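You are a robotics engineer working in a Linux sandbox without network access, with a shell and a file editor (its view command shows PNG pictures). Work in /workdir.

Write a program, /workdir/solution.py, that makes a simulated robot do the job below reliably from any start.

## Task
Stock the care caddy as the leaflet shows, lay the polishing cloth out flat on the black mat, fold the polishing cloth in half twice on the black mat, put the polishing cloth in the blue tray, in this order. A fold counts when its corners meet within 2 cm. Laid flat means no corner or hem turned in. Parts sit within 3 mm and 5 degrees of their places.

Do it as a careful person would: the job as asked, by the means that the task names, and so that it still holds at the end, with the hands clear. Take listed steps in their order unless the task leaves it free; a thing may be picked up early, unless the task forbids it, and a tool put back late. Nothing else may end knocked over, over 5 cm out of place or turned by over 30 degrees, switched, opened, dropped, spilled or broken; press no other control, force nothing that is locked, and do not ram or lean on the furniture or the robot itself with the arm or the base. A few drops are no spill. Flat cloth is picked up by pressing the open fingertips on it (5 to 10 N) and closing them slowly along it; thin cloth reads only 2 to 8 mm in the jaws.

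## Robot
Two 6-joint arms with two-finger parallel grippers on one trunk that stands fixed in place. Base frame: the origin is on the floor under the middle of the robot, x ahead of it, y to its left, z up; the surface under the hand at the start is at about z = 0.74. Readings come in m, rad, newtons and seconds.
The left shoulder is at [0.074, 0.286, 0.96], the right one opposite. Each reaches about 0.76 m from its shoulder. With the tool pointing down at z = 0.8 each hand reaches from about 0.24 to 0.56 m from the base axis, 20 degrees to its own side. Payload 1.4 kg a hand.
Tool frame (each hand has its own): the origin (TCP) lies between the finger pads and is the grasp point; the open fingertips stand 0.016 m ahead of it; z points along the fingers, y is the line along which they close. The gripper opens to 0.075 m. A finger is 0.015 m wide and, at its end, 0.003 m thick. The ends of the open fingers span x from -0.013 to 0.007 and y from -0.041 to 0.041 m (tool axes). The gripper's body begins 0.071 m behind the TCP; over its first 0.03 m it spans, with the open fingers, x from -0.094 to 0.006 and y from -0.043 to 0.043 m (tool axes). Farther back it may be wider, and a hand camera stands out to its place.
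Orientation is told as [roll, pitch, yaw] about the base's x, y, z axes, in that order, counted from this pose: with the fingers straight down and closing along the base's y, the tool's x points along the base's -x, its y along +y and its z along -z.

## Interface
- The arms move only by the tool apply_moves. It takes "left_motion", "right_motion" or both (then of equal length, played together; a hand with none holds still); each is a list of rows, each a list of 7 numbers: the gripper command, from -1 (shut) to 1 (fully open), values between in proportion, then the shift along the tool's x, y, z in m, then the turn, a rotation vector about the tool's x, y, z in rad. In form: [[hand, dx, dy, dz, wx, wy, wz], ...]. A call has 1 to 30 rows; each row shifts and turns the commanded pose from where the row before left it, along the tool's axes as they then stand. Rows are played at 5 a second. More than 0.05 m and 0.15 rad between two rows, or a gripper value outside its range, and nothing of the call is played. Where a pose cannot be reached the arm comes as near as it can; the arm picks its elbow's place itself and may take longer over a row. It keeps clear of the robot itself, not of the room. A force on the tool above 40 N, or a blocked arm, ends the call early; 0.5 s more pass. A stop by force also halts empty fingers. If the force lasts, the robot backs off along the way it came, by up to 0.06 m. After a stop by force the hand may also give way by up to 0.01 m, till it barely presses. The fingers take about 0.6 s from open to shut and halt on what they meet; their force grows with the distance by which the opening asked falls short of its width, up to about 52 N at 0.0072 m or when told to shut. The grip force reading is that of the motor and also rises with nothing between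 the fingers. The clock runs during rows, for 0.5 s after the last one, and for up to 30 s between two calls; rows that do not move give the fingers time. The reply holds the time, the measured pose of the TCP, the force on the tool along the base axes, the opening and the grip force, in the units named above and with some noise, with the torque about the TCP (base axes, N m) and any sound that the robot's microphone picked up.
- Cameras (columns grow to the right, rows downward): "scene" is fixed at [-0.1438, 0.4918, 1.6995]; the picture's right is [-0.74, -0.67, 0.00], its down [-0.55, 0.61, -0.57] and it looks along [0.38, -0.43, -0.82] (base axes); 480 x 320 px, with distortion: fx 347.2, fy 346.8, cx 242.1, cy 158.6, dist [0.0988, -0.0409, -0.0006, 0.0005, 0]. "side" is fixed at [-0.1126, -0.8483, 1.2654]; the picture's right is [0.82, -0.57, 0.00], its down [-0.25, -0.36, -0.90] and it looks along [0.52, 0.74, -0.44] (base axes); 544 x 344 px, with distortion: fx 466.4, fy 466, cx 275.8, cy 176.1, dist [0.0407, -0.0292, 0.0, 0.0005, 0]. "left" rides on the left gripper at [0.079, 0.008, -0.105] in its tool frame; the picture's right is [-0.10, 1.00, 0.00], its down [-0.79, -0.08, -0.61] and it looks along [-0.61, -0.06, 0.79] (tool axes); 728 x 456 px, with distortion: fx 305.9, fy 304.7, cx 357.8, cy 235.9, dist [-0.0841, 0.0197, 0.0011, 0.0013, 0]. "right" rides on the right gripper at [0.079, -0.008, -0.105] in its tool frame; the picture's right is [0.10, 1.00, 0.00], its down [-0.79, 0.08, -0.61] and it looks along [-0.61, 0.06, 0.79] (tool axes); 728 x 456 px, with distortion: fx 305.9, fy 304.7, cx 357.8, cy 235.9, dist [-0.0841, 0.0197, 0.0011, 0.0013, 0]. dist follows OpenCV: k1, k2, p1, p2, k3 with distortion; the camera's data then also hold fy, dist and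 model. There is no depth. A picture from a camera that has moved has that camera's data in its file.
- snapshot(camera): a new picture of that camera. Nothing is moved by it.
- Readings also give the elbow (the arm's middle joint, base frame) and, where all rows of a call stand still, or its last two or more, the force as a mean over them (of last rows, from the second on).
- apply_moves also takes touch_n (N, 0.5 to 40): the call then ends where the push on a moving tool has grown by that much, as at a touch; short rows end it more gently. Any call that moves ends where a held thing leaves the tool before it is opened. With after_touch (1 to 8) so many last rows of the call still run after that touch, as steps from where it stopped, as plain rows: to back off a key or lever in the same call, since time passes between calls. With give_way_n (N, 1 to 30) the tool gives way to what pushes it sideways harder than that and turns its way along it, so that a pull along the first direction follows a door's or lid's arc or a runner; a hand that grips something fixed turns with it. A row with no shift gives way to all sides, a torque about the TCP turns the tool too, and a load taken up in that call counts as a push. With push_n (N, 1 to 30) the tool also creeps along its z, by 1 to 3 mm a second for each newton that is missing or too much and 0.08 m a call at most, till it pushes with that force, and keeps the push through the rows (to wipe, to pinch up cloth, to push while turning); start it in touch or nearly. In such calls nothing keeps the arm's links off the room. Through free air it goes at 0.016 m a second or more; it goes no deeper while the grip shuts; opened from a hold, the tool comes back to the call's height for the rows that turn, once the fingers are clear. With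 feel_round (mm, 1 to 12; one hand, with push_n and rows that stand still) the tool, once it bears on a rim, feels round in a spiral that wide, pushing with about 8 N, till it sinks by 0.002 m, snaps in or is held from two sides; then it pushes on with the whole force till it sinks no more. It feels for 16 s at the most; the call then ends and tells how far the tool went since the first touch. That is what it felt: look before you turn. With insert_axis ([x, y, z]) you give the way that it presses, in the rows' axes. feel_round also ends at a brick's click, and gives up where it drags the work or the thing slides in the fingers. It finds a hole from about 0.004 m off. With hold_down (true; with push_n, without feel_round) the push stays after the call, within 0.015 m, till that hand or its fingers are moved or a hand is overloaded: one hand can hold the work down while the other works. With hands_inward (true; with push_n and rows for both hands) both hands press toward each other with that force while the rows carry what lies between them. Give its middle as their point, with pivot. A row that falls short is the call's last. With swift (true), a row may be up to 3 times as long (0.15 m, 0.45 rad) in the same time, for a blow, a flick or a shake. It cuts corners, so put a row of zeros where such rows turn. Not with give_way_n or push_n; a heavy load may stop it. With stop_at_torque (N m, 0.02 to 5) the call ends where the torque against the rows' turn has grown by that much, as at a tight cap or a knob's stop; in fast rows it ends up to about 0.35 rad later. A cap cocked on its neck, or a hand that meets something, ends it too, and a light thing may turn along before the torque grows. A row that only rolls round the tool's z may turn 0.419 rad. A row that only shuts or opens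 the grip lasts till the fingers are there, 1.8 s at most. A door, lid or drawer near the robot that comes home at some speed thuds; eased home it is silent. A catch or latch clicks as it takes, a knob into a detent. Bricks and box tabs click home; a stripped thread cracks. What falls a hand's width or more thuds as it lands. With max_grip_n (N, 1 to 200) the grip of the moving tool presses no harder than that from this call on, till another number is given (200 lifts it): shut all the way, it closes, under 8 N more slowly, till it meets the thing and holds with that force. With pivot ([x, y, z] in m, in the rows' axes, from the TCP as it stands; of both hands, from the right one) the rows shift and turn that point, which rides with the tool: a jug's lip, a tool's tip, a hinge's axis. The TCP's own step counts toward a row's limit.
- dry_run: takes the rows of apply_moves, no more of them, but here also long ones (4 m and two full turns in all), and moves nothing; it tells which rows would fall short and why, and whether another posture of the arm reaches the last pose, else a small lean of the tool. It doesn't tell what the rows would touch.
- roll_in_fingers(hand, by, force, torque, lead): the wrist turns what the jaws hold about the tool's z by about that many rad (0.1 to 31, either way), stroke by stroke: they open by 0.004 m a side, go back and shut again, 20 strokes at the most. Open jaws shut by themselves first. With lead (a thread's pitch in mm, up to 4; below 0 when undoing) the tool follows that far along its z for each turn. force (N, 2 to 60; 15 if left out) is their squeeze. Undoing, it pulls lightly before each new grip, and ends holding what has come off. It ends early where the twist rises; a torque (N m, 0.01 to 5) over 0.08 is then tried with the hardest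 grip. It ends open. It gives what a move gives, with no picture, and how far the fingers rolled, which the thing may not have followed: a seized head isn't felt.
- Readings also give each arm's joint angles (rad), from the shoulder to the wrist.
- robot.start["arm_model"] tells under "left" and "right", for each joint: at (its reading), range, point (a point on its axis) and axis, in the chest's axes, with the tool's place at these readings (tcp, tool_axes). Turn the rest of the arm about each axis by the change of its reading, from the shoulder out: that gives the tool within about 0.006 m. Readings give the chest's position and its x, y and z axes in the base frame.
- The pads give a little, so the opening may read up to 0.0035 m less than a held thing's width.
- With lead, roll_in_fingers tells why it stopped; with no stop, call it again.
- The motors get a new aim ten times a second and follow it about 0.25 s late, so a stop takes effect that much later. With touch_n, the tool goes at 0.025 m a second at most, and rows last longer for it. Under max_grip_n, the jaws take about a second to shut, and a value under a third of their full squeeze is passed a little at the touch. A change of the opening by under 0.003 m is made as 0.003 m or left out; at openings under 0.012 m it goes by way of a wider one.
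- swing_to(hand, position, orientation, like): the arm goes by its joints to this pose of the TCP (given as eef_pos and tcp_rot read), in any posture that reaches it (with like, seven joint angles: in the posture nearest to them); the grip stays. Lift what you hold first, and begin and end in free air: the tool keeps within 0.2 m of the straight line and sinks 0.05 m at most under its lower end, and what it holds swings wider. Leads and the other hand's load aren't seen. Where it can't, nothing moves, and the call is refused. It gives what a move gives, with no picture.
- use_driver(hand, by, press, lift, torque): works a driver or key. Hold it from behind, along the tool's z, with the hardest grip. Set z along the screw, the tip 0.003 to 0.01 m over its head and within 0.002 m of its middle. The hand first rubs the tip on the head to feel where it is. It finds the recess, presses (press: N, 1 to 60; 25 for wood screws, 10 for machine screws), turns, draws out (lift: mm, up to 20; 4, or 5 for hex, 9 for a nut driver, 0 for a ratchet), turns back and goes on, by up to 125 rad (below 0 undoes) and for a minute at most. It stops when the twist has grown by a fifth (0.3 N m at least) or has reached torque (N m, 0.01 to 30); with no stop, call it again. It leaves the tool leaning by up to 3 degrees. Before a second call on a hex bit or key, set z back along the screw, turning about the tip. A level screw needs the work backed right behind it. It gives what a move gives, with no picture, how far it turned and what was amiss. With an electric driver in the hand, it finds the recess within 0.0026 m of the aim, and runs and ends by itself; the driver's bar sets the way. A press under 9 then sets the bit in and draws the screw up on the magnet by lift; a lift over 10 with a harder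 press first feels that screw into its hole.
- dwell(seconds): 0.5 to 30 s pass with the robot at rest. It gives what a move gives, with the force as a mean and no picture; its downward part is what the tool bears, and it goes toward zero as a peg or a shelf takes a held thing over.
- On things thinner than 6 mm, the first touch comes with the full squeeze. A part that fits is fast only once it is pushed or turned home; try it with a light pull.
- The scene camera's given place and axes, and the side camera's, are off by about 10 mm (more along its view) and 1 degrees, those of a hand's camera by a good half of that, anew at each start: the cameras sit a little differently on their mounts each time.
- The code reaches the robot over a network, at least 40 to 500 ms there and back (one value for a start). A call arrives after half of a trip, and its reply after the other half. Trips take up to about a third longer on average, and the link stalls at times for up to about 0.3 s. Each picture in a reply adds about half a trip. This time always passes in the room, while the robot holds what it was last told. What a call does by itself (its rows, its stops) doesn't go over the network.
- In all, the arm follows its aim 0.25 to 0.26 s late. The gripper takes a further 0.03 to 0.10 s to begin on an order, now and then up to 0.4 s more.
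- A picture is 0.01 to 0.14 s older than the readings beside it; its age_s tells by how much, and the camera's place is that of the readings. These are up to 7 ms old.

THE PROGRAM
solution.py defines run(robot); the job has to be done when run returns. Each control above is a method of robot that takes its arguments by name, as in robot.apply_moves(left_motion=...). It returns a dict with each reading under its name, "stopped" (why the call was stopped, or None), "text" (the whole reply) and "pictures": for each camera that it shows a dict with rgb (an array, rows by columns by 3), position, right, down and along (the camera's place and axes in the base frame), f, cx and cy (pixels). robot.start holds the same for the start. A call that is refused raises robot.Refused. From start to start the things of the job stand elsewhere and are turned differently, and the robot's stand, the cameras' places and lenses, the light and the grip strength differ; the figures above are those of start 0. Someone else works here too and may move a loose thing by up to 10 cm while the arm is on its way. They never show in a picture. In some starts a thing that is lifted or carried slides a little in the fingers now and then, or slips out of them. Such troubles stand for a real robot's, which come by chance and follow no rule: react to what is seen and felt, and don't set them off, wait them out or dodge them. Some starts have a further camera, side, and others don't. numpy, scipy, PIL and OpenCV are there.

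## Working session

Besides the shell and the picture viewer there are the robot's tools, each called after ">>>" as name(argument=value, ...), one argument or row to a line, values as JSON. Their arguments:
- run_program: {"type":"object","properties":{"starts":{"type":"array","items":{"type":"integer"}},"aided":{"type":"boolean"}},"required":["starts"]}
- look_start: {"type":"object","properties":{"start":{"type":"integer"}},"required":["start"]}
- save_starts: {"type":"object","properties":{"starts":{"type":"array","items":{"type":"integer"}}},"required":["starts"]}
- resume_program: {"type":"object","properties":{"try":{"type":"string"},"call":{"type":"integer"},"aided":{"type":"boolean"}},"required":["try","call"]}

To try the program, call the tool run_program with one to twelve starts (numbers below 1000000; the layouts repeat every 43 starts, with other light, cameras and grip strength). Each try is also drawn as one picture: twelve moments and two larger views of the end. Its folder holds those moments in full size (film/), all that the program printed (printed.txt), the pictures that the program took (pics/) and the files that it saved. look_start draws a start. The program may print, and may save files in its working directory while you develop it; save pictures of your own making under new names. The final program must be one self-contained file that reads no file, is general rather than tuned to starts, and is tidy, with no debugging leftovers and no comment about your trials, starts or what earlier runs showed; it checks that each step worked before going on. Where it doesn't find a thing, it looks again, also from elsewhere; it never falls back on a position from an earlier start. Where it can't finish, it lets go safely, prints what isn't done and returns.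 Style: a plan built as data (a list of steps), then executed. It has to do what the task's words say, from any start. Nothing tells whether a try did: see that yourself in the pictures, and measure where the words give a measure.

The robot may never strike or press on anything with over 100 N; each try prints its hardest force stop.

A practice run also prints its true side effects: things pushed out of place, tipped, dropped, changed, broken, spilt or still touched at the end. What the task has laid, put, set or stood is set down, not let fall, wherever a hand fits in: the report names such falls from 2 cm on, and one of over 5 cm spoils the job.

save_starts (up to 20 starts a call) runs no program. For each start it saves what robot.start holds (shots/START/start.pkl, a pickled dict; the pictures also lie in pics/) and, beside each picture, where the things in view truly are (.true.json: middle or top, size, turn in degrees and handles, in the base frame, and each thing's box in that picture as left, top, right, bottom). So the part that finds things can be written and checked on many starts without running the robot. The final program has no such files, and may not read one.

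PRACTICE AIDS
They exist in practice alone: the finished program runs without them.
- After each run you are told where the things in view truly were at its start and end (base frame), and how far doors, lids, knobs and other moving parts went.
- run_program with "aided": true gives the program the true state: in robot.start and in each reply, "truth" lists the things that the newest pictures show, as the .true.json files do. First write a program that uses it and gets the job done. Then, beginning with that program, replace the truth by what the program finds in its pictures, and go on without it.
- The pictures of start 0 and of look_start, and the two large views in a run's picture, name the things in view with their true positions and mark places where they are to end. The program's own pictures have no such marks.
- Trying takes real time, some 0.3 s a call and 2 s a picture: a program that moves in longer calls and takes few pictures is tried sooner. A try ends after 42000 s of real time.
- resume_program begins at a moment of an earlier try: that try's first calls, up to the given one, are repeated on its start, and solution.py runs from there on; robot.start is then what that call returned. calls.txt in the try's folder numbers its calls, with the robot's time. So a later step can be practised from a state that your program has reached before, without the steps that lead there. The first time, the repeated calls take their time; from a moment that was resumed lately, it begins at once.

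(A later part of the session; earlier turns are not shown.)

```bash
cd /workdir && cat src/g_cloth_sight.py src/h_cloth_hands.py
```

```text
class Tip:
    """A pointed place on the cloth's outline, the way into the cloth from it, and the chance that it is a corner."""

    def __init__(self, point, inward, index, chance=1.0):
        self.point, self.inward, self.index, self.chance = point, inward, index, chance


class Footprint:
    """The cloth as seen from above, put together from pictures."""

    def __init__(self, views, centre, half, z, things=(), step=0.001, walls=()):
        self.grid, self.step = level_grid([*centre[:2], 0], (half, half), step, z), step
        lowest = np.full(self.grid.shape[:2], np.inf, np.float32)
        for view in views:
            pixels = view.project(self.grid)
            hidden = np.any([view.hidden] + [view.covered_by(thing.corners(), 4) for thing in things], axis=0)
            seen = sample((~hidden).astype(np.float32), pixels) > 0.99
            lowest = np.where(seen, np.minimum(lowest, sample(view.cached(clothiness), pixels)), lowest)
        for wall in walls:
            lowest[wall.distance(self.grid) < 0] = 0
        self.known = np.isfinite(lowest)
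        mask = cv2.morphologyEx((self.known & (lowest > 1)).astype(np.uint8), cv2.MORPH_OPEN, None)
        count, labels, stats, _ = cv2.connectedComponentsWithStats(mask)
        self.area, self.middle, self.outline, self.free = 0.0, np.array(centre), np.zeros((0, 3)), np.zeros(0, bool)
        if count > 1:
            self.mask = ndimage.binary_fill_holes(labels == 1 + np.argmax(stats[1:, cv2.CC_STAT_AREA]))
            self.area = self.mask.sum() * step ** 2
            self.middle = self.grid[self.mask].mean(axis=0)
            self.trace()

    def trace(self):
        """The outline, anticlockwise at even steps, and which of its points are truly the cloth's edge."""
        contour = max(cv2.findContours(self.mask.astype(np.uint8), cv2.RETR_EXTERNAL, cv2.CHAIN_APPROX_NONE)[0], key=len)[:, 0]
        free = ndimage.binary_erosion(self.known, iterations=3)[contour[:, 1], contour[:, 0]]
        points = ndimage.gaussian_filter1d(self.grid[contour[:, 1], contour[:, 0]], 1.0, axis=0, mode="wrap")
        if np.cross(points - self.middle, np.roll(points, -1, axis=0) - self.middle)[:, 2].sum() < 0:
            points, free = points[::-1], free[::-1]
        run = np.r_[0, np.cumsum(np.linalg.norm(np.diff(points, axis=0, append=points[:1]), axis=1))]
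        at = np.arange(0, run[-1], self.step)
        self.outline = np.column_stack([np.interp(at, run, np.r_[column, column[0]]) for column in points.T])
        self.free = np.interp(at, run, np.r_[free, free[0]]) > 0.99

    def at(self, index):
        return self.outline[index % len(self.outline)]

    def straight_run(self, index, way, tolerance=0.004):
        """For how many steps the outline runs straight on from a point."""
        best = 0
        for length in range(20, min(320, len(self.outline) // 2), 5):
            piece = self.at(index + way * np.arange(3, length))
            if np.ptp(piece @ np.cross(UP, unit(piece[-1] - piece[0]))) > tolerance + 0.02 * length * self.step:
                break
            best = length
        return best

    def tips(self, span=22, widest=2.3):
        if len(self.outline) < 6 * span:
            return []
        back, ahead = (np.roll(self.outline, k, axis=0) - self.outline for k in (span, -span))
        angles = np.arctan2(np.cross(ahead, back)[:, 2], np.sum(ahead * back, axis=1)) % (2 * math.pi)
        sharpest = angles == ndimage.minimum_filter1d(angles, 2 * span + 1, mode="wrap")
        clear = ndimage.minimum_filter1d(self.free, span + 1, mode="wrap")
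        found = []
        for i in np.flatnonzero(sharpest & clear & (angles < widest)):
            inward = unit(unit(back[i]) + unit(ahead[i]))
            index = i - 8 + np.argmin(self.at(i + np.arange(-8, 9)) @ inward)
            around = self.mask[np.linalg.norm(self.grid - self.at(index), axis=2) < 0.05].mean()
            odds = math.exp(3.8 - 15.5 * around - 2.6 * max(angles[i] - 1.7, 0) + 34 * self.area)
            found.append(Tip(self.at(index), inward, index, odds / (1 + odds)))
        return found

    def hem_chance(self, first, second):
        """The chance that two tips are the ends of one hem."""
        length, count = apart(first.point, second.point), len(self.outline)
        run = abs(wrap(first.index - second.index, count)) * self.step
        beside = (self.outline - first.point) @ np.cross(UP, unit(second.point - first.point))
        odds = 4 * first.chance * second.chance * math.exp(
            -18 * min(beside.max(), -beside.min()) - 40 * max(run - 0.3, 0) - 10 * max(0.26 - length, 0) - 89 * max(length - 0.285, 0))
        return odds / (1 + odds)

    def corner(self, near, inward):
        """Where the two hems that run toward a place would meet, or None if they are not both in view."""
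        offsets, meeting = self.outline[self.free] - near, np.array(near)
        hems = [rot(turn * UP) @ inward for turn in (math.pi / 4, -math.pi / 4)]
        for along, across in (hems, hems[::-1]):
            on_hem = (np.abs(offsets @ along - 0.065) < 0.03) & (np.abs(offsets @ across) < 0.03)
            if on_hem.sum() < 12:
                return None
            meeting += np.median(offsets[on_hem] @ across) * across
        return meeting

    def bluntness(self, near, inward, depth=0.01):
        """How much seems cut off the square corner near a place."""
        offsets = self.grid[self.mask] - near
        within = offsets[np.linalg.norm(offsets, axis=1) < 0.06] @ inward
        return np.sum(within < within.min() + depth) * self.step ** 2 / (2 * depth) - depth / 2 if len(within) else 0.06

    def outermost(self, near, outward, within=0.045):
        """The point of the cloth's edge near a place that lies farthest in a direction, or None if it is not in view."""
        close = np.flatnonzero(np.linalg.norm((self.outline - near)[:, :2], axis=1) < within)
        index = close[np.argmax(self.outline[close] @ outward)] if len(close) else None
        return self.outline[index] if index is not None and self.free[index] and apart(self.outline[index], near) < within - 0.003 else None


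class Quad:
    """The four straight sides that best fit a footprint; its corners go anticlockwise from the near right one."""

    def __init__(self, footprint):
        outline = footprint.outline
        box = cv2.boxPoints(cv2.minAreaRect((outline[:, :2] * 1000).astype(np.float32))) / 1000
        box = np.column_stack([box, outline[:4, 2]])
        box = box[np.argsort(heading(box - box.mean(axis=0)))]
        lines, self.dent = [], 0.0
        for start, end, last in zip(box, np.roll(box, -1, axis=0), np.roll(box, 1, axis=0)):
            along, across = [(outline - start) @ way / (way @ way) for way in (end - start, last - start)]
            on_side = (np.abs(along - 0.5) < 0.36) & (across < 0.5)
            slope, offset = np.polyfit(along[on_side], across[on_side], 1) if on_side.sum() > 10 else (0, 0)
            lines.append(np.cross(*[at_height(start + s * (end - start) + (offset + slope * s) * (last - start), 1) for s in (0, 1)]))
            self.dent = max(self.dent, np.max((across - offset - slope * along)[on_side], initial=0) * apart(start, last))
        meetings = np.cross(lines, np.roll(lines, 1, axis=0))
        self.corners = np.array([at_height(point / point[2], box[0, 2]) for point in meetings])
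        self.middle = self.corners.mean(axis=0)
        edges = np.roll(self.corners, -1, axis=0) - self.corners
        self.sides = np.linalg.norm(edges, axis=1)
        self.inwards = np.array([unit(unit(after) - unit(before)) for after, before in zip(edges, np.roll(edges, 1, axis=0))])
        self.missing = np.array([np.min((outline - corner) @ inward) for corner, inward in zip(self.corners, self.inwards)])
        self.blunt = np.array([footprint.bluntness(corner, inward) for corner, inward in zip(self.corners, self.inwards)])
        self.yaw = heading(edges[0] - edges[2] + np.cross(edges[1] - edges[3], UP))
        self.size = np.array([self.sides[::2].mean(), self.sides[1::2].mean()])
        self.box = np.array([apart(*box[:2]), apart(*box[1:3])])
        self.fill = footprint.area / self.box.prod()


def clothiness(rgb):
    """Over 1 where the picture shows the yellow cloth."""
    yellow = yellowness(rgb)
    logs = log_colours(rgb)
    tint = np.median(np.append(yellow[(np.abs(yellow) < 0.25) & (np.abs(greenness(rgb)) < 0.1)], 0.0))
    glare = np.clip((np.exp(logs[..., :2].min(axis=2)) - 215) / 30, 0, 1)
    needed = 0.30 - 0.24 * glare
    return (np.minimum((yellow - tint) / needed, 3) * (logs[..., 0] > logs[..., 1] - 0.1)).astype(np.float32)


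class Grasp:
    """A place to pinch the cloth, the way into the cloth from there, and the tip that it was measured from."""

    def __init__(self, point, inward, tip=None):
        self.point, self.inward, self.tip = np.array(point, float), inward, tip


class Track:
    """One hand's way with the cloth: its poses from the pinch on, and how far it turns on the way."""

    def __init__(self, side, grasp, cost, poses, turn=0.0):
        self.side, self.grasp, self.cost, self.poses, self.turn = side, grasp, cost, poses, turn
        self.bulk = None

    def inward(self):
        return rot(self.turn * UP) @ self.grasp.inward


class ClothHands:
    """Finding the cloth, and pinching, sliding and releasing it."""

    WIDTH, FORCE, DEPTH = 0.045, 7.0, 0.026
    ROUNDS, LEVEL = 2, 1.0

    def __init__(self, cell):
        self.cell, self.hands = cell, cell.hands
        self.seen = self.quad = None

    @property
    def middle(self):
        return at_height(self.cell.mat.place, MAT_Z)

    def on_ground(self, point):
        return at_height(point, self.cell.ground(point))

    def footprint(self, views, centre, half, step=0.001):
        things, walls = [[thing for name, thing in self.cell.room.things.items() if name in names] for names in ([*HOLES, "caddy"], ["leaflet"])]
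        return Footprint(views, centre, half, self.cell.ground(centre) + 0.003, things, step, walls)

    def close_up(self, side, centre, half=0.1):
        return self.footprint([self.cell.look(side)], centre, half)

    @staticmethod
    def tip_in(cloth, near, outward, within=0.045):
        tip = cloth.outermost(near, outward, within)
        if tip is None:
            raise Hindered("the cloth is not where it was seen")
        return tip

    def view_of_mat(self, side):
        """A picture, set right by the mat's edges where it shows them."""
        view, mat = self.cell.look(side), self.cell.mat
        cloth = ndimage.binary_dilation(view.cached(clothiness) > 0.7, iterations=6)
        seen = sight(view, mat, mat.place, (10, 5, 3), [0.008] * 3 + [0.015] * 3, cloth)
        if seen and seen[2] > 0.6:
            view.pose = view.tool @ nudge(seen[0]) @ view.mount
        return view

    def look_round(self, centre, views):
        """The cloth near this point, from as many more pictures as it takes to see all its edge."""
        side = "left" if centre[1] > self.middle[1] else "right"
        for back, yaw in [(0.16, -0.35), (0.13, 0.45), (0.05, -1.1), (0.05, 1.1)]:
            views = views + [self.cell.look_at(side, centre, back, 0.22, yaw)]
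            cloth = self.footprint(views, centre, 0.26)
            if len(views) > 1 and cloth.free.all():
                break
        return cloth

    def find(self):
        """Looks for the cloth on the mat, and round the mat if it is not there."""
        cell, (x, y, _) = self.cell, self.middle
        with contextlib.suppress(Hindered):
            cell.travel({side: cell.stance(side, [max(x - 0.06, 0.27), y + hand.sign * 0.21, 1.06], -hand.sign * 0.9)
                         for side, hand in self.hands.items()}, dict.fromkeys(SIDES, OPEN_WIDTH), rest=1)
        views = [self.view_of_mat(side) for side in SIDES]
        rough = self.footprint(views, self.middle, 0.56, 0.004)
        places = [rough.middle] * bool(rough.area > 0.006) + list(self.middle + [[0.12, 0.36, 0], [-0.1, 0.36, 0], [0, -0.3, 0], [-0.15, 0, 0]])
        for place in places:
            on_mat = cell.ground(place) == MAT_Z
            self.seen = self.footprint(views, place, 0.28)
            if not (on_mat and self.seen.area > 0.006 and self.seen.free.all()):
                self.seen = self.look_round(place, views * on_mat)
            if self.seen.area > 0.006:
                self.quad = Quad(self.seen)
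                return
        raise Trouble("the polishing cloth was not found")

    def on_mat(self):
        return bool(np.all(np.abs(apply(inverse(level_frame(self.cell.mat.place)), self.seen.outline)[:, :2]) < MAT_HALF))

    def holds(self, side):
        return self.hands[side].grip < -0.9 and 0.0005 < self.hands[side].width < 0.03

    def on_table(self, side, points, yaws, width):
        """For each yaw, the least lean (nan if there is none) at which both fingertips can stand on this point, or on each of several."""
        leans, fitting = np.radians([0, 8, 16, -8, 24, 32, -16, 40]), True
        for point in np.atleast_2d(points):
            poses = with_tips_at(point, tool_axes(np.asarray(yaws, float)[:, None], leans))
            fitting &= (self.cell.room_at(side, poses, width + 0.005) > 0.002) & (self.cell.room_at(side, raised(poses, 0.025), width) > 0.002)
        return np.where(fitting.any(axis=1), leans[fitting.argmax(axis=1)], np.nan)

    def options(self, side, points, ridge, width=WIDTH):
        """Ways to set the fingers on these points, as (cost, yaw, lean); best with the ridge between them along that heading."""
        radial = self.cell.radial(side, np.atleast_2d(points)[0])
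        yaws = radial + wrap(ridge - radial + np.radians(np.arange(0, 360, 15)))
        return sorted((0.5 * abs(wrap(yaw - ridge, math.pi)) + 0.8 * abs(lean) + 0.1 * abs(yaw - radial), yaw, lean)
                      for yaw, lean in zip(yaws, self.on_table(side, points, yaws, width)) if np.isfinite(lean))

    def along(self, side, stations, yaw, lean, turn):
        """Poses through stations (point, share of the turn done); the last stands on the table. None if out of reach."""
        poses = []
        for point, share in stations[:-1]:
            poses.append(self.cell.leaning(side, point, tool_axes(yaw + share * turn, lean * max(0.0, 1 - 2 * share))))
            if poses[-1] is None:
                return None
        end = stations[-1][0]
        last = self.on_table(side, end, [yaw + turn], 0.03)[0]
        if np.isfinite(last):
            return poses + [with_tips_at(end, tool_axes(yaw + turn, last))]
        last = self.cell.leaning(side, end + 0.008 * UP, tool_axes(yaw + turn), width=0.03)
        return None if last is None else poses + [last]

    def track(self, side, grasp, option, stations, turn=0.0):
        cost, yaw, lean = option
        poses = self.along(side, stations, yaw, lean, turn) if stations else []
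        if poses is None:
            return None
        poses = [with_tips_at(grasp.point, tool_axes(yaw, lean))] + poses
        return Track(side, grasp, cost + 0.8 * math.acos(min(1.0, -poses[-1][2, 2])) + 3 * abs(poses[-1][2, 1]), poses, turn)

    def teams(self, tracks, count=3):
        """The cheapest few choices (cost, a track for each hand that has any) in which the arms keep clear of each other."""
        waiting = {side: [Track(side, None, 0.0, [self.cell.home(side)])] for side in SIDES if side not in tracks}
        pairs = itertools.product(*[filter(None, {**tracks, **waiting}[side]) for side in SIDES])
        found = []
        for pair in sorted(pairs, key=lambda pair: pair[0].cost + pair[1].cost):
            for track in pair:
                track.bulk = track.bulk or self.cell.bulk_at(track.side, track.poses, self.WIDTH)
            if between(pair[0].bulk, pair[1].bulk).min() > 0.012:
                found.append((pair[0].cost + pair[1].cost, [track for track in pair if track.grasp]))
                if len(found) == count:
                    break
        return found

    def pick(self, teams, width=WIDTH):
        """The cheapest of these teams that the robot itself lets through."""
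        for _, team in sorted(teams, key=lambda team: team[0])[:8]:
            closer = {track.side: [0, -0.015 * self.hands[track.side].sign * (len(team) - 1), 0] for track in team}
            if self.cell.can({track.side: [shifted(track.poses[0], closer[track.side])] + track.poses for track in team}, width):
                return team
        raise Hindered("the hands cannot get at the cloth there")

    def hover(self, poses, width, height=0.065):
        """Brings the fingers over these poses at that width; a hand with none goes home."""
        cell = self.cell
        goals = {side: cell.above(side, poses[side], height) if side in poses else cell.home(side) for side in SIDES}
        cell.travel(goals, dict.fromkeys(poses, width), rest=1)

    def approach(self, poses):
        """Brings the fingertips exactly over these poses, close above the cloth."""
        self.cell.move({side: [raised(pose, 0.018), raised(pose, 0.009)] for side, pose in poses.items()}, speed=0.12, rest=1)
        self.cell.rig.trim(list(poses))

    def press(self, poses, force):
        """Sets the fingertips down at these poses, and leans on both alike with about this force."""
        self.approach(poses)
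        self.cell.move(poses, speed=0.12, rest=2)
        for _ in range(self.ROUNDS):
            goals = {}
            for side, pose in poses.items():
                hand, now = self.hands[side], self.cell.pose(side)
                over = hand.force[2] - force
                turn = rot(self.LEVEL * (rotvec(pose[:3, :3] @ now[:3, :3].T) @ now[:3, 0]) * now[:3, 0])
                goals[side] = with_tips_at(tips_of(hand.goal) + np.clip(over / (1200 if over > 0 else 450), -0.012, 0.012) * UP, turn @ hand.goal[:3, :3])
            self.cell.rig.go(goals, rest=1)

    def touch(self, poses, force):
        """Lets the shut fingertips creep down at these poses till they bear on the cloth."""
        self.approach(poses)
        self.cell.move({side: raised(pose, 0.002) for side, pose in poses.items()}, speed=0.12)
        self.cell.rig.play({side: [(self.hands[side].goal, -1.0)] * 4 for side in poses}, push_n=force)

    def pinch(self, poses, width=WIDTH, force=FORCE, lift=0.04):
        """Presses the open fingertips on the cloth, closes them and lifts a little. Returns the hands that hold it."""
        cell, hands = self.cell, {side: self.hands[side] for side in poses}
        self.press(poses, force)
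        grips = [grip_for(w) for w in np.linspace(width, 0.006, round(width / 0.009))] + [-1.0]
        for _ in range(2):
            if not cell.rig.play({side: [(hand.goal, grip) for grip in grips if grip <= max(hand.grip, -1.0)] for side, hand in hands.items()}):
                break
        cell.move({side: cell.above(side, pose, lift) for side, pose in poses.items()}, dict.fromkeys(poses, -1.0), speed=0.12, persist=True)
        return [side for side in poses if self.holds(side)]

    def carry(self, ways, speed=0.13):
        """Takes the hands through these poses, and on past any that they cannot quite reach."""
        while self.cell.move(ways, speed=speed, persist=True) and self.cell.rig.legs_left:
            ways = {side: way[-self.cell.rig.legs_left:] for side, way in ways.items()}

    def lower(self, sides):
        """Brings those of these hands that hold the cloth in the air over the mat, and down."""
        cell, ways = self.cell, {}
        for side in sides:
            point = cell.tips(side)
            if self.holds(side) and point[2] > MAT_Z + 0.03:
                spot = np.clip(point, np.maximum(self.middle - 0.16, [0.3, -1, 0]), self.middle + 0.16)
                ways[side] = [cell.stance(side, at_height(spot, z), heading(cell.pose(side)[:3, 1]) - math.pi / 2) for z in (point[2], MAT_Z + 0.008)]
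        if ways:
            self.carry(ways)

    def lift_off(self, sides):
        self.cell.move({side: self.cell.above(side, self.cell.pose(side), 0.06) for side in sides}, persist=True)

    def let_go(self, inwards, width=WIDTH, wipe=0.0):
        """Opens the fingers on the table, the inner one staying where it is; wipes outward by so much, and lifts them."""
        cell, paths = self.cell, {}
        self.lower(inwards)
        for side, inward in inwards.items():
            closing = cell.pose(side)[:3, 1] * [1, 1, 0]
            away = -width / 2 * (closing @ inward) * closing
            paths[side] = [(shifted(self.hands[side].goal, share * away), grip_for(share * width)) for share in (0.25, 0.5, 0.75, 1, 1)]
        if cell.rig.play(paths):
            cell.set_grips(dict.fromkeys(inwards, grip_for(width)), 3)
        if wipe:
            cell.shift({side: 0.006 * UP - wipe * inward for side, inward in inwards.items()}, speed=0.06)
        self.lift_off(inwards)

    def put_down(self):
        """Lowers whatever the hands hold to the mat, and opens them."""
        holding = [side for side in SIDES if self.holds(side)]
        if holding:
            self.let_go(dict.fromkeys(holding, np.zeros(3)))

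    def strokes(self, side, start, end, yaw=None):
        """Tracks on which the shut fingertips slide along the table from start to end, best at this yaw."""
        return [Track(side, Grasp(start, unit(start - end)), cost, [with_tips_at(point, tool_axes(yaw, lean)) for point in (start, end)])
                for cost, yaw, lean in self.options(side, [start, end], self.cell.radial(side, start) if yaw is None else yaw, 0.01)[:9]]

    def slide(self, team, force=4.0):
        """Presses the shut fingertips on the cloth and draws it along their tracks."""
        self.hover({track.side: track.poses[0] for track in team}, 0.0, 0.035)
        self.touch({track.side: track.poses[0] for track in team}, force)
        self.cell.shift({track.side: (track.poses[1] - track.poses[0])[:3, 3] for track in team}, speed=0.06, push_n=force)
        self.lift_off([track.side for track in team])

    def drag(self, sides, start, by):
        """One of these hands draws the cloth along from a point."""
        start = at_height(start, MAT_Z)
        self.slide(self.pick([team for side in sides for team in self.teams({side: self.strokes(side, start, start + by)})], 0.0))
```

```bash
cd /workdir && cat src/k_spreading.py; sed -n '/def second_fold/,/def square_up/p' bak_src_103/l_folding.py
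```

```text
class Spreading(ClothHands):
    """Laying the cloth out flat: hanging it up and laying it down till it is open, then seeing to its corners."""

    SIDE_LENGTH, HANG = 0.283, 0.265
    CORNER_HANDS = ("right", "right", "left", "left")

    def __init__(self, cell):
        super().__init__(cell)
        self.luck = np.random.default_rng(0)
        self.spent, self.tried, self.areas, self.passed = [], [], [], set()

    def best_place(self):
        """Where on the mat the middle of the open cloth is easiest to reach."""
        return np.clip([0.42, 0.0, MAT_Z], self.middle - [0.028, 0.02, 0], self.middle + [0.028, 0.02, 0])

    def doubtful(self, quad):
        """The corners that may be turned in."""
        return [i for i in np.argsort(-quad.blunt) if quad.missing[i] > 0.018 or i not in self.passed and max(quad.blunt[i], 0.6 * quad.missing[i]) > 0.0055]

    def is_flat(self):
        quad = self.quad
        return (self.seen.area > 0.078 and self.on_mat() and not self.doubtful(quad) and quad.sides.min() > 0.274 and quad.dent < 0.009
                and abs(quad.yaw) < 0.25 and apart(quad.middle, self.best_place()) < 0.05)

    def grasp(self, tip):
        return Grasp(self.on_ground(tip.point + self.DEPTH * tip.inward), tip.inward, tip.point)

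    def aim(self, side, tip):
        """How far a close picture shows a tip of the cloth from where it was seen."""
        cloth = self.close_up(side, tip)
        if np.min(np.linalg.norm((cloth.outline - tip)[:, :2], axis=1), initial=1) > 0.022:
            raise Hindered("the cloth is not where it was seen")
        return min([(near.point - tip) * [1, 1, 0] for near in cloth.tips() if apart(near.point, tip) < 0.025], key=np.linalg.norm, default=0.0)

    def take(self, team):
        """Pinches with each hand, and once more with one that missed."""
        self.hover({track.side: track.poses[0] for track in team}, self.WIDTH)
        for deeper in (0.0, 0.008):
            held = self.pinch({track.side: shifted(track.poses[0], self.aim(track.side, track.grasp.tip) + deeper * track.grasp.inward)
                               for track in team})
            team = [track for track in team if track.side not in held]
            if not team:
                return
            self.cell.move({track.side: self.cell.above(track.side, track.poses[0], 0.065) for track in team},
                           {track.side: grip_for(self.WIDTH) for track in team}, rest=2)
        raise Hindered("the cloth did not come up in the fingers")

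    def stretch(self):
        """Draws the hands apart till the cloth is taut between them; returns their distance."""
        def spread():
            return apart(self.cell.tips("left"), self.cell.tips("right"))

        asked = spread()
        while asked < 0.44 and all(self.holds(side) for side in SIDES):
            stopped = self.cell.shift({side: [0, hand.sign * 0.012, 0] for side, hand in self.hands.items()}, speed=0.1)
            asked += 0.024
            pull = (self.hands["right"].force[1] - self.hands["left"].force[1]) / 2
            if stopped or (asked - spread() > 0.015 and pull > 2.3) or asked - spread() > 0.035:
                return spread() - 0.006 - 0.002 * max(pull - 2, 0)
        return spread()

    @staticmethod
    def descent(start, end, hang):
        """Points from which a hanging cloth lands with its tail at start, and is drawn out and dragged on to end."""
        along, length = unit((end - start) * [1, 1, 0]), apart(start, end)
        profile = [(0.0, 1.08), (0.04, 0.92), (0.2, 0.76), (0.55, 0.5), (0.88, 0.25), (1.04, 0.13)]
        points = [at_height(start + min(run * hang, length - 0.03) * along, MAT_Z + rise * hang) for run, rise in profile]
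        return points + [at_height(end - 0.008 * along, MAT_Z + 0.018), end]

    def laying(self, side, width, way):
        """One hand's stations as both lay down a cloth held this wide, away from the robot (way 1) or toward it."""
        end = self.best_place() + [0.125 * way, self.hands[side].sign * width / 2, 0.001]
        start = np.array([max(self.middle[0] - 0.26, 0.215) if way > 0 else self.middle[0] + 0.2, *end[1:]])
        return [(point, 1.0) for point in self.descent(start, end, self.HANG)]

    def hanging_teams(self, pair, width):
        """Teams that take the cloth by a left and a right place, turn it square and lay it down as it trails."""
        edge, low = pair[0].point - pair[1].point, (pair[0].point + pair[1].point) / 2
        swing = wrap(math.pi / 2 - heading(edge))
        options = [self.options(side, grasp.point, heading(grasp.inward))[:9] for side, grasp in zip(SIDES, pair)]
        trailing = np.cross(unit(edge), self.seen.middle - low)[2]
        teams = []
        for way in (1, -1) if abs(swing) < 2.1 else ():
            tracks = {}
            for side, grasp, choices in zip(SIDES, pair, options):
                sign, laying = self.hands[side].sign, self.laying(side, width, way)
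                top = np.array([min(laying[0][0][0], 0.55), self.best_place()[1], 1.07])
                stations = [(at_height(low + share * (top - low), low[2] + share ** 0.6 * (top[2] - low[2]))
                             + sign * (0.5 - 0.04 * share) * rot(share * swing * UP) @ edge, share) for share in (0.15, 0.4, 0.7, 1.0)]
                askew = wrap(heading(grasp.inward) - heading(-sign * edge))
                tracks[side] = [self.track(side, grasp, option, stations + laying, swing + np.clip(askew, -1, 1) - askew) for option in choices]
            teams += [(cost + 0.3 * abs(swing) + np.clip(-60 * way * trailing, 0, 3), team) for cost, team in self.teams(tracks)]
        return teams

    def hang(self, first, second, width):
        """Takes the cloth up taut between both hands, and lays it down on the mat."""
        cell = self.cell
        team = self.pick([team for pair in ((first, second), (second, first)) for team in self.hanging_teams(pair, width) if team[0] < 3.5])
        yield
        self.take(team)
        self.carry({track.side: track.poses[1:5] for track in team}, 0.2)
        width, way = self.stretch(), np.sign(team[0].poses[-1][0, 3] - self.middle[0])
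        poses = {track.side: self.along(track.side, self.laying(track.side, width, way), heading(track.poses[0][:3, 1]) - math.pi / 2 + track.turn, 0, 0)
                 for track in team}
        if None in poses.values() or not cell.can(poses, 0.0):
            poses = {track.side: track.poses[5:] for track in team}
        self.carry(poses, 0.15)
        self.spent = [cell.tips(side) for side in SIDES]
        self.let_go({track.side: track.inward() for track in team})

    def drape(self, grasp, hang=0.37):
        """Hangs the cloth from one place and draws it out across the mat."""
        teams = []
        for side in SIDES:
            options, tracks = self.options(side, grasp.point, heading(grasp.inward))[:4], []
            for direction in np.radians([-90, -115, -70, 90, 115, 70]):
                along, turn = level(direction), wrap(direction + math.pi - heading(grasp.inward))
                end = self.middle + 0.004 * UP + 0.4 * hang * along + [np.clip(0.41 - self.middle[0], -0.05, 0.05), 0, 0]
                descent = self.descent(end - 1.2 * hang * along, end, hang)
                tail = np.array([at_height(point, MAT_Z + 0.01) for point in descent[:3]])
                snags = sum(thing.distance(tail).min() < 0.03 for thing in self.cell.room.things.values())
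                stations = [(at_height(grasp.point + share * (descent[0] - grasp.point), grasp.point[2] + share ** 0.5 * hang), share)
                            for share in (0.1, 0.35, 0.65)] + [(point, 1.0) for point in descent]
                tracks += [self.track(side, grasp, (cost + (1.1 - part) * abs(turn) + snags + abs(along[0]) / 2, yaw, lean), stations, part * turn)
                           for cost, yaw, lean in options for part in (1.0, 0.5)]
            teams += self.teams({side: tracks})
        track, = self.pick(teams)
        yield
        self.take([track])
        self.carry({track.side: track.poses[1:]}, 0.2)
        self.spent = []
        self.let_go({track.side: track.inward()})

    def beside(self, tip):
        """A grasp some way along the longer straight edge that runs from a tip, or None if it has no such edge."""
        run, way = max((self.seen.straight_run(tip.index, way), way) for way in (-1, 1))
        index = tip.index + way * min(run - 12, 110)
        inward = np.cross(UP, unit(self.seen.at(index + 10) - self.seen.at(index - 10)))
        return Grasp(self.on_ground(self.seen.at(index) + 0.016 * inward), unit(inward + tip.inward), tip.point) if run > 70 else None

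    def liftings(self):
        """Ways to take the cloth up and lay it down again, as (promise, action, its grasps)."""
        cloth = self.seen
        tips = cloth.tips()
        stuck = len(self.areas) > 3 and max(self.areas[-3:]) < min(max(self.areas[:-3]) + 0.003, 0.06)
        rim = [Tip(cloth.at(i), np.cross(UP, unit(cloth.at(i + 15) - cloth.at(i - 15))), i, 0.03) for i in range(0, len(cloth.outline), 90)]
        heaped = self.cell.ground(cloth.middle) < MAT_Z
        found = [((0.6 if stuck else 0.1) * tip.chance * (0.1 if heaped and tip.inward[0] < -0.1 else 1), self.drape, [self.grasp(tip)])
                 for tip in tips + rim]
        for first, second in () if heaped else itertools.combinations(tips, 2):
            length = apart(first.point, second.point)
            if 0.15 < length <= 0.31:
                found.append((cloth.hem_chance(first, second), self.hang, [self.grasp(first), self.grasp(second), 0.24]))
            for end, corner in ((first, second), (second, first)) if length > 0.29 and cloth.area < 0.06 else ():
                if self.beside(corner):
                    found.append((0.4 * corner.chance, self.hang, [self.grasp(end), self.beside(corner), 0.3]))
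        return found

    def freshness(self, grasps):
        """Less than 1 for places at which the cloth was last held, or could not be taken."""
        used = [sum(apart(grasp.point, point) < 0.05 for point in self.spent) for grasp in grasps if isinstance(grasp, Grasp)]
        return 0.8 ** sum(used) * 0.3 ** min(used)

    def pull_corners(self, ends):
        """Presses each hand on a corner and draws it out; ends tells where each lies, its way inward and where it belongs."""
        def team_for(tips, inset=0.018):
            return self.pick(self.teams({side: self.strokes(side, at_height(tips[side] + inset * inward, MAT_Z), at_height(goal + inset * inward, MAT_Z))
                                         for side, (_, inward, goal) in ends.items()}), 0.0)

        self.hover({track.side: track.poses[0] for track in team_for({side: end[0] for side, end in ends.items()})}, 0.05, 0.08)
        self.slide(team_for({side: self.tip_in(self.close_up(side, tip), tip, -inward) for side, (tip, inward, _) in ends.items()}))

    def tauten(self, quad):
        """Draws out both diagonals, and with that moves the cloth toward its best place."""
        off = self.best_place() - quad.middle
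        middle, yaw = quad.middle + off * min(1.0, 0.04 / np.linalg.norm(off)), quad.yaw - np.clip(quad.yaw, -0.2, 0.2)
        outwards = level(yaw + np.radians([-135, -45, 45, 135]))
        goals, tips = middle + (self.SIDE_LENGTH / math.sqrt(2) + 0.006) * outwards, quad.corners
        for diagonal in sorted([(0, 2), (1, 3)], key=lambda pair: apart(*quad.corners[list(pair)])):
            self.pull_corners({self.CORNER_HANDS[i]: (tips[i], -outwards[i], goals[i]) for i in diagonal})
            tips = middle + (quad.corners - quad.middle) @ rot((quad.yaw - yaw) * UP)

    def inspect(self, side, corner, inward):
        """A corner's tip and how blunt it is, as seen from over the cloth, from where one that only stands up looks whole."""
        spot = corner + 0.075 * inward
        poses = [with_tips_at(spot, tool_axes(yaw, lean)) for _, yaw, lean in self.options(side, spot, heading(inward) + math.pi / 2) if level(yaw) @ inward < 0.3]
        track, = self.pick(self.teams({side: [Track(side, Grasp(spot, inward), 0.0, [pose]) for pose in poses]}), OPEN_WIDTH)
        self.hover({side: track.poses[0]}, OPEN_WIDTH, 0.075)
        cloth = self.close_up(side, corner)
        tip = self.tip_in(cloth, corner + 0.01 * inward, -inward, 0.05)
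        edge = cloth.outline[np.linalg.norm(cloth.outline - tip, axis=1) < 0.05]
        say('   blunt', round(1000 * cloth.bluntness(tip, inward), 1))
        return at_height(edge[(edge - tip) @ inward < 0.005].mean(axis=0), MAT_Z), cloth.bluntness(tip, inward)

    def skim(self, side, start, end, inward, rise):
        """Feels for the cloth at start, and passes the shut fingertips to end this high above it."""
        cell, hand = self.cell, self.hands[side]
        track, = self.pick(self.teams({side: self.strokes(side, start, end, heading(inward) + math.pi / 2)}), 0.0)
        self.hover({side: track.poses[0]}, 0.0, 0.035)
        self.touch({side: track.poses[0]}, 3.0)
        height = hand.pose[2, 3] + rise
        cell.shift({side: (rise + 0.003) * UP})
        for share in [0.0] + [1 / 7] * 7:
            cell.shift({side: share * (end - start) + 0.8 * (height - hand.pose[2, 3]) * UP}, speed=0.08)
        self.lift_off([side])

    def turn_out(self, quad, i):
        """Looks closely at a corner, and brushes it open if it is turned over."""
        side, corner, inward = self.CORNER_HANDS[i], at_height(quad.corners[i], MAT_Z), quad.inwards[i]
        for rise in (0.003, 0.0015, None):
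            tip, blunt = self.inspect(side, corner, inward)
            if blunt < 0.0065 and quad.missing[i] < 0.018 or blunt < 0.005:
                return self.passed.add(i)
            if rise:
                self.skim(side, tip + (max(blunt, quad.missing[i]) + 0.022) * inward, tip - (quad.missing[i] + 0.022) * inward, inward, rise)

    def scrape(self, quad, side):
        """Draws one side of the cloth out over the mat's edge and back, which strips out whatever is tucked under it."""
        ends = [i for i in range(4) if self.CORNER_HANDS[i] == side]
        out, hem = np.array([0.0, self.hands[side].sign, 0.0]), quad.corners[ends].mean(axis=0)
        tucked = np.clip(max(1.5 * quad.missing[ends].max(), self.SIDE_LENGTH - quad.sides[1::2].min()), 0.025, 0.06)
        run = MAT_HALF[1] - np.min((quad.corners[ends] - self.middle) @ out) + tucked + 0.012
        self.drag([side], hem - max(tucked + 0.025, run + (hem - self.middle) @ out - MAT_HALF[1] + 0.012) * out, run * out)
        self.drag([other_side(side)], 2 * quad.middle - hem + (run + 0.03) * out, -(run + (quad.middle - self.middle) @ out) * out)

    def remedies(self, quad):
        """What may be done for a nearly flat cloth without lifting it, best first."""
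        if self.seen.area < 0.062 or quad.fill < 0.86 or quad.missing.max() > 0.04 or abs(quad.yaw) > 0.4:
            return []
        turned = self.doubtful(quad)
        sides = sorted(SIDES, key=lambda side: -sum(quad.blunt[i] for i in range(4) if self.CORNER_HANDS[i] == side))
        narrow = quad.sides[1::2].min() < 0.268 and quad.size[0] > 0.265 or quad.dent > 0.009 and quad.sides.min() > 0.268
        hems = [(self.scrape, side) for side in sides if narrow]
        if self.seen.area < 0.072 or quad.sides.min() < 0.24:
            return hems
        corners = [(self.turn_out, i) for i in turned] + [(self.scrape, self.CORNER_HANDS[i]) for i in turned]
        first = corners + [(self.tauten,)] if quad.sides.min() > 0.265 else [(self.tauten,)] + corners
        return first + hems + first

    def dress(self):
        """Does the next of these that has not been tried since the cloth was laid; false if none is left."""
        remedies = self.remedies(self.quad)
        for place, remedy in enumerate(remedies):
            if self.tried.count(remedy) < remedies[:place + 1].count(remedy):
                self.tried.append(remedy)
                say('  act', remedy[0].__name__, remedy[1:])
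                remedy[0](self.quad, *remedy[1:])
                return True
        return False

    def lift(self):
        """Takes the cloth up and lays it down again, in the most promising way that the hands can go."""
        self.areas.append(self.seen.area)
        chosen = sorted(((promise * self.freshness(grasps) * self.luck.uniform(0.8, 1.2), action, grasps)
                         for promise, action, grasps in self.liftings()), key=lambda choice: -choice[0])
        for promise, action, grasps in chosen[:14]:
            moves = action(*grasps)
            try:
                next(moves)
            except Hindered:
                say('  no plan', action.__name__, round(promise, 2)); continue
            say('  act', action.__name__, round(promise, 2), [label(g) for g in grasps])
            self.spent += [grasp.point for grasp in grasps[:2]]
            self.tried, self.passed = [], set()
            return next(moves, None)
        raise Trouble("the polishing cloth lies where the hands cannot take it")

    def spread(self):
        if not self.dress():
            self.lift()
    def second_fold(self, sides, point, ahead, width):
        """The track on which one of these hands lifts the halved cloth by this point and lays it down doubled."""
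        end = np.array([point[0], self.middle[1] + 0.1, MAT_Z])
        stations = [(point + rise * UP, 0.0) for rise in (0.06, 0.11, 0.15)] + [(end + [0, -back, rise], 1.0) for back, rise in self.SECOND_LAYING]
        teams = []
        for side in sides:
            options = [option for option in self.options(side, point, heading(ahead), width) if abs(wrap(option[1] - heading(ahead), math.pi)) < 0.01]
            teams += self.teams({side: [self.track(side, Grasp(point, -np.cross(UP, ahead)), option, stations, -heading(ahead)) for option in options]})
        return self.pick(teams, width)[0]

    def fold_again(self):
        """One hand raises a ridge of both layers across the middle, takes that, and lays the cloth down with the fold to the left."""
        cell, quad = self.cell, self.quad
        depth = quad.size[0] - 0.012
        track = self.second_fold(SIDES, at_height(quad.middle, MAT_Z), level(quad.yaw), 0.05)
        side = track.side
        lookout = shifted(track.poses[0], -0.045 * level(quad.yaw))
        self.hover({side: lookout}, OPEN_WIDTH, 0.12)
        point, ahead = self.across_strip(side, depth)
        lean = self.on_table(side, point, [heading(ahead)], OPEN_WIDTH)[0]
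        if not np.isfinite(lean):
            raise Hindered("the hand cannot get at the fold")
        pose = with_tips_at(point, tool_axes(heading(ahead), lean))
        cell.move({side: cell.above(side, pose, 0.04)})
        if not self.pinch({side: pose}, OPEN_WIDTH):
            raise Hindered("the cloth did not come up in the fingers")
        cell.move({side: raised(pose, 0.02)}, persist=True)
        cell.set_grips({side: grip_for(0.04)}, 3)
        cell.move({side: [cell.above(side, pose, 0.1), cell.above(side, lookout, 0.12)]}, {side: grip_for(0.05)}, rest=1)
        track = self.second_fold([side], *self.across_strip(side, 0.07), 0.05)
        cell.move({side: cell.above(side, track.poses[0], 0.06)})
        if not self.pinch({side: track.poses[0]}, 0.05, 3.0, 0.03):
            raise Hindered("the cloth did not come up in the fingers")
        say('  jaw', self.hands[side].width)
        self.carry({side: track.poses[1:]})
        self.let_go({side: track.inward()}, wipe=0.025)

    def square_up(self, width=0.07):
```

```bash
cd /workdir && cut -c1-150 dev/resume.txt | head -110 | awk '{printf "%s | ", $0} NR%2==0 {print ""}' | cut -c1-260; grep -n "^def \|^    def " dev/x_fold1.py dev/x_fold2.py dev/x_fold3.py dev/x_c.py dev/x_e.py dev/x_f.py dev/x_g.py dev/x_t.py | cut -c1-150
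```

```text
067 055_start10 83 look();f1(h,45,6,-6,False,LEVEL=0);look('F') | 068 055_start10 83 look();f1(h,33,6,-6) | 
069 055_start10 83 look();f1(h,53,6,-6) | 070 055_start10 83 look();f1(h,68,6,-6) | 
071 055_start10 102 look('F');f2(h);look('G') | 072 055_start10 102 look('F');f2(h,s1=40,pre=False,W2=60,F2=7);look('G') | 
073 055_start9 158 look('F');f2(h);look('G') | 074 055_start31 168 look('F');f2(h);look('G') | 
075 055_start10 102 look('F');f3(h) | 076 055_start9 158 look('F');f3(h) | 
077 055_start31 168 look('F');f3(h) | 078 055_start10 102 look('F');f4(h) | 
079 055_start31 168 look('F');f4(h,drag=45) | 080 055_start10 102 look('F');f5(h) | 
081 055_start31 168 look('F');f5(h,drag=40,e=7) | 082 055_start10 102 look('F');f5(h,stops=(112,76)) | 
083 055_start10 102 look('F');f6(h);look('G') | 084 055_start31 168 look('F');f6(h,drag=30,e=7);look('G') | 
085 055_start9 158 look('F');f6(h);look('G') | 086 055_start10 102 look('F');f7(h,ROLL(100));look('G') | 
087 055_start31 168 look('F');f7(h,ROLL(100));look('G') | 088 055_start31 168 look('F');f8(h);look('G') | 
089 055_start9 158 look('F');f8(h);look('G') | 090 055_start31 168 look('F');f8(h);look('G') | 
091 055_start9 158 look('F');f8(h);look('G') | 092 055_start31 168 look('F');f9(h,e=3);look('G') | 
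093 055_start9 158 look('F');f9(h,e=4);look('G') | 094 055_start9 158 look('F');f10(h,e=4);look('G') | 
095 055_start10 102 look('F');f10(h,e=4);look('G') | 096 055_start31 168 look('F');e1(h,[(0,10,60,12),(-85,18,60,12),(85,7,45,2)]);look('F') | 
097 055_start10 102 look('F');e1(h,[(0,18,50,10),(-85,7,60,2),(85,7,45,14)]);look('F') | 098 055_start31 168 look('F');f11(h,e=4);look('G') | 
099 055_start9 158 look('F');f11(h,e=4);look('G') | 100 055_start10 102 look('F');f11(h,e=4,W1=36);look('G') | 
101 055_start31 168 look('F');e2(h,[(0,10,55,14,25),(-85,10,55,14,25),(85,15,55,14,25)]);look('F') | 102 055_start10 102 look('F');e2(h,[(0,10,55,16,-25),(-85,10,55,16,-25),(85,10,55,16,25)]);look('F') | 
103 055_start9 158 look('F');e2(h,[(0,10,55,18,25),(-85,10,55,18,-25),(85,10,55,18,0)]);look('F') | 104 055_start31 148 look();upto(10);plan[9].__dict__.update(tries=1,fall_back=None);plan[8].__dict__.update(fall_back=None);8 | 
105 104_start31 171 look('G');h.fold_again();look('G') | 106 055_start9 141 look();upto(10);plan[9].__dict__.update(tries=1,fall_back=None);plan[8].__dict__.update(fall_back=None);8 | 
107 055_start10 83 look();upto(10);plan[9].__dict__.update(tries=1,fall_back=None);plan[8].__dict__.update(fall_back=None);8 | 108 055_start10 83 look();g1(h,55,(0.41,-0.075));look('F');g2(h);look('G') | 
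109 055_start9 141 look();g1(h,55,(0.39,-0.075));look('F');g2(h);look('G') | 110 107_start10 106 look('F');s1(h);look('G') | 
111 107_start10 106 look('F');s1(h,1);look('G') | 112 104_start31 171 look('F');s1(h,-1,yn=45);look('G') | 
113 107_start10 106 look('F');s2(h,1);look('G') | 114 104_start31 171 look('F');s2(h,-1);look('G') | 
115 107_start10 106 look('F');s3(h,1,lays=(P1,P2,P3));look('G') | 116 104_start31 171 look('F');s3(h,-1,lays=(P1,P2,P3));look('G') | 
117 104_start31 171 look('F');iron(h);look('F');s3(h,-1,lays=(P2,));look('G') | 
dev/x_fold1.py:2:def square(f):
dev/x_fold1.py:9:def arc(a, b, height):
dev/x_fold1.py:11:def rel(c, t):
dev/x_fold1.py:16:def meet(t):
dev/x_fold1.py:19:def fold1(c, h, near, kind, way):
dev/x_fold1.py:36:def run(robot):
dev/x_fold2.py:2:def square(f):
dev/x_fold2.py:9:def meet(t):
dev/x_fold2.py:12:def release(c, h, sides, ahead, wipe):
dev/x_fold2.py:16:def double(c, h, points, way, end):
dev/x_fold2.py:29:def scoop(c, h, s, pose, inward, pin, W):
dev/x_fold2.py:35:def flap(c, h, near):
dev/x_fold2.py:60:def run(robot):
dev/x_fold3.py:2:def square(f):
dev/x_fold3.py:9:def meet(t):
dev/x_fold3.py:13:def shot(c, s, t): tag('x ' + t); c.look(s); meet(t)
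dev/x_fold3.py:14:def press_close(c, s, pose, W, force, rows=None, slide=0, end=0.0):
dev/x_fold3.py:23:def lay2(c, h, s, p, yaw, way, end, profile):
dev/x_fold3.py:32:def second(c, h, near, s=0.075, W=0.045, force=7, regrasp=None, rows=None, side='right'):
dev/x_fold3.py:45:def run(robot):
dev/x_c.py:3:def corners(): return np.array(TR()['own_corners'])
dev/x_c.py:4:def label(g):
dev/x_c.py:7:def state(h, t):
dev/x_c.py:15:def checkpoint(c, **more):
dev/x_c.py:22:def resume(robot):
dev/x_c.py:30:def short_trace(): return ' | '.join(l.strip()[-70:] for l in traceback.format_exc().splitlines() if ('File' in l and 'solution' in l) o
dev/x_c.py:31:def attempt(h, f, t):
dev/x_c.py:37:def parts_by_truth(c):
dev/x_c.py:40:def cloth_job(h, rounds=12, first=0):
dev/x_e.py:1:def peek(h, side, corner, inward, t, k, yaw=None):
dev/x_e.py:9:def setup(h, i):
dev/x_e.py:12:def down(h, side, pose, width=0.0):
dev/x_e.py:15:def snap(h, side, corner, k, t):
dev/x_e.py:17:def posed(h, side, p, ridge, width, far=None):
dev/x_e.py:20:def skim(h, i, rises=(0.003, 0.002), start=0.045, end=0.03, across=True):
dev/x_e.py:32:def flip(h, a, b):
dev/x_e.py:36:def drag(h, side, a, by, force=5):
dev/x_e.py:39:def edge(h, i):
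dev/x_e.py:45:def untuck2(h, i, depth=0.085, high=0.06):
dev/x_e.py:52:def run(robot):
dev/x_f.py:2:def seen_corners(h, view, expected, within=0.03):
dev/x_f.py:9:def expected_dirs(points, bulk):
dev/x_f.py:11:def settle(c, poses, force):
dev/x_f.py:16:def close(c, sides, W, rows=5):
dev/x_f.py:20:def legs(c, s, pts, along):
dev/x_f.py:22:def fold1(c, h, near, way=-1, W=0.045, force=7, inset=0.012, taut=0.008, wipe=0.025):
dev/x_f.py:49:def release(c, sides, way, wipe, W=0.045):
dev/x_f.py:54:def strip_ends(f, p, e, along):
dev/x_f.py:63:def fold2(c, h, near, s1=0.012, W1=0.075, lift=0.04, share=0.5, W2=0.05, f2=3, wipe=0.025, sg=1, drag=0.06, bias=0.0035, tilt=0.0):
dev/x_f.py:66:    def measure(t, p):
dev/x_f.py:70:    def pose_at(p): yaw = heading(-e); return with_tips_at(at_height(p, MAT_Z), tool_axes(yaw, h.on_table(s, at_height(p, MAT_Z), [yaw])
dev/x_f.py:89:def carry(c, h, kind='drag', W=0.04, force=6):
dev/x_g.py:2:def square_up(c, h, depth=0.012, w=0.018, force=6, s='right', W=0.07, inw=None):
dev/x_g.py:9:def carry2(c, h, kind, W=0.06, force=6, depth=0.022):
dev/x_t.py:3:def run(robot):
dev/x_t.py:12:    def P(h, p, dyaw=0, lean=0):
```

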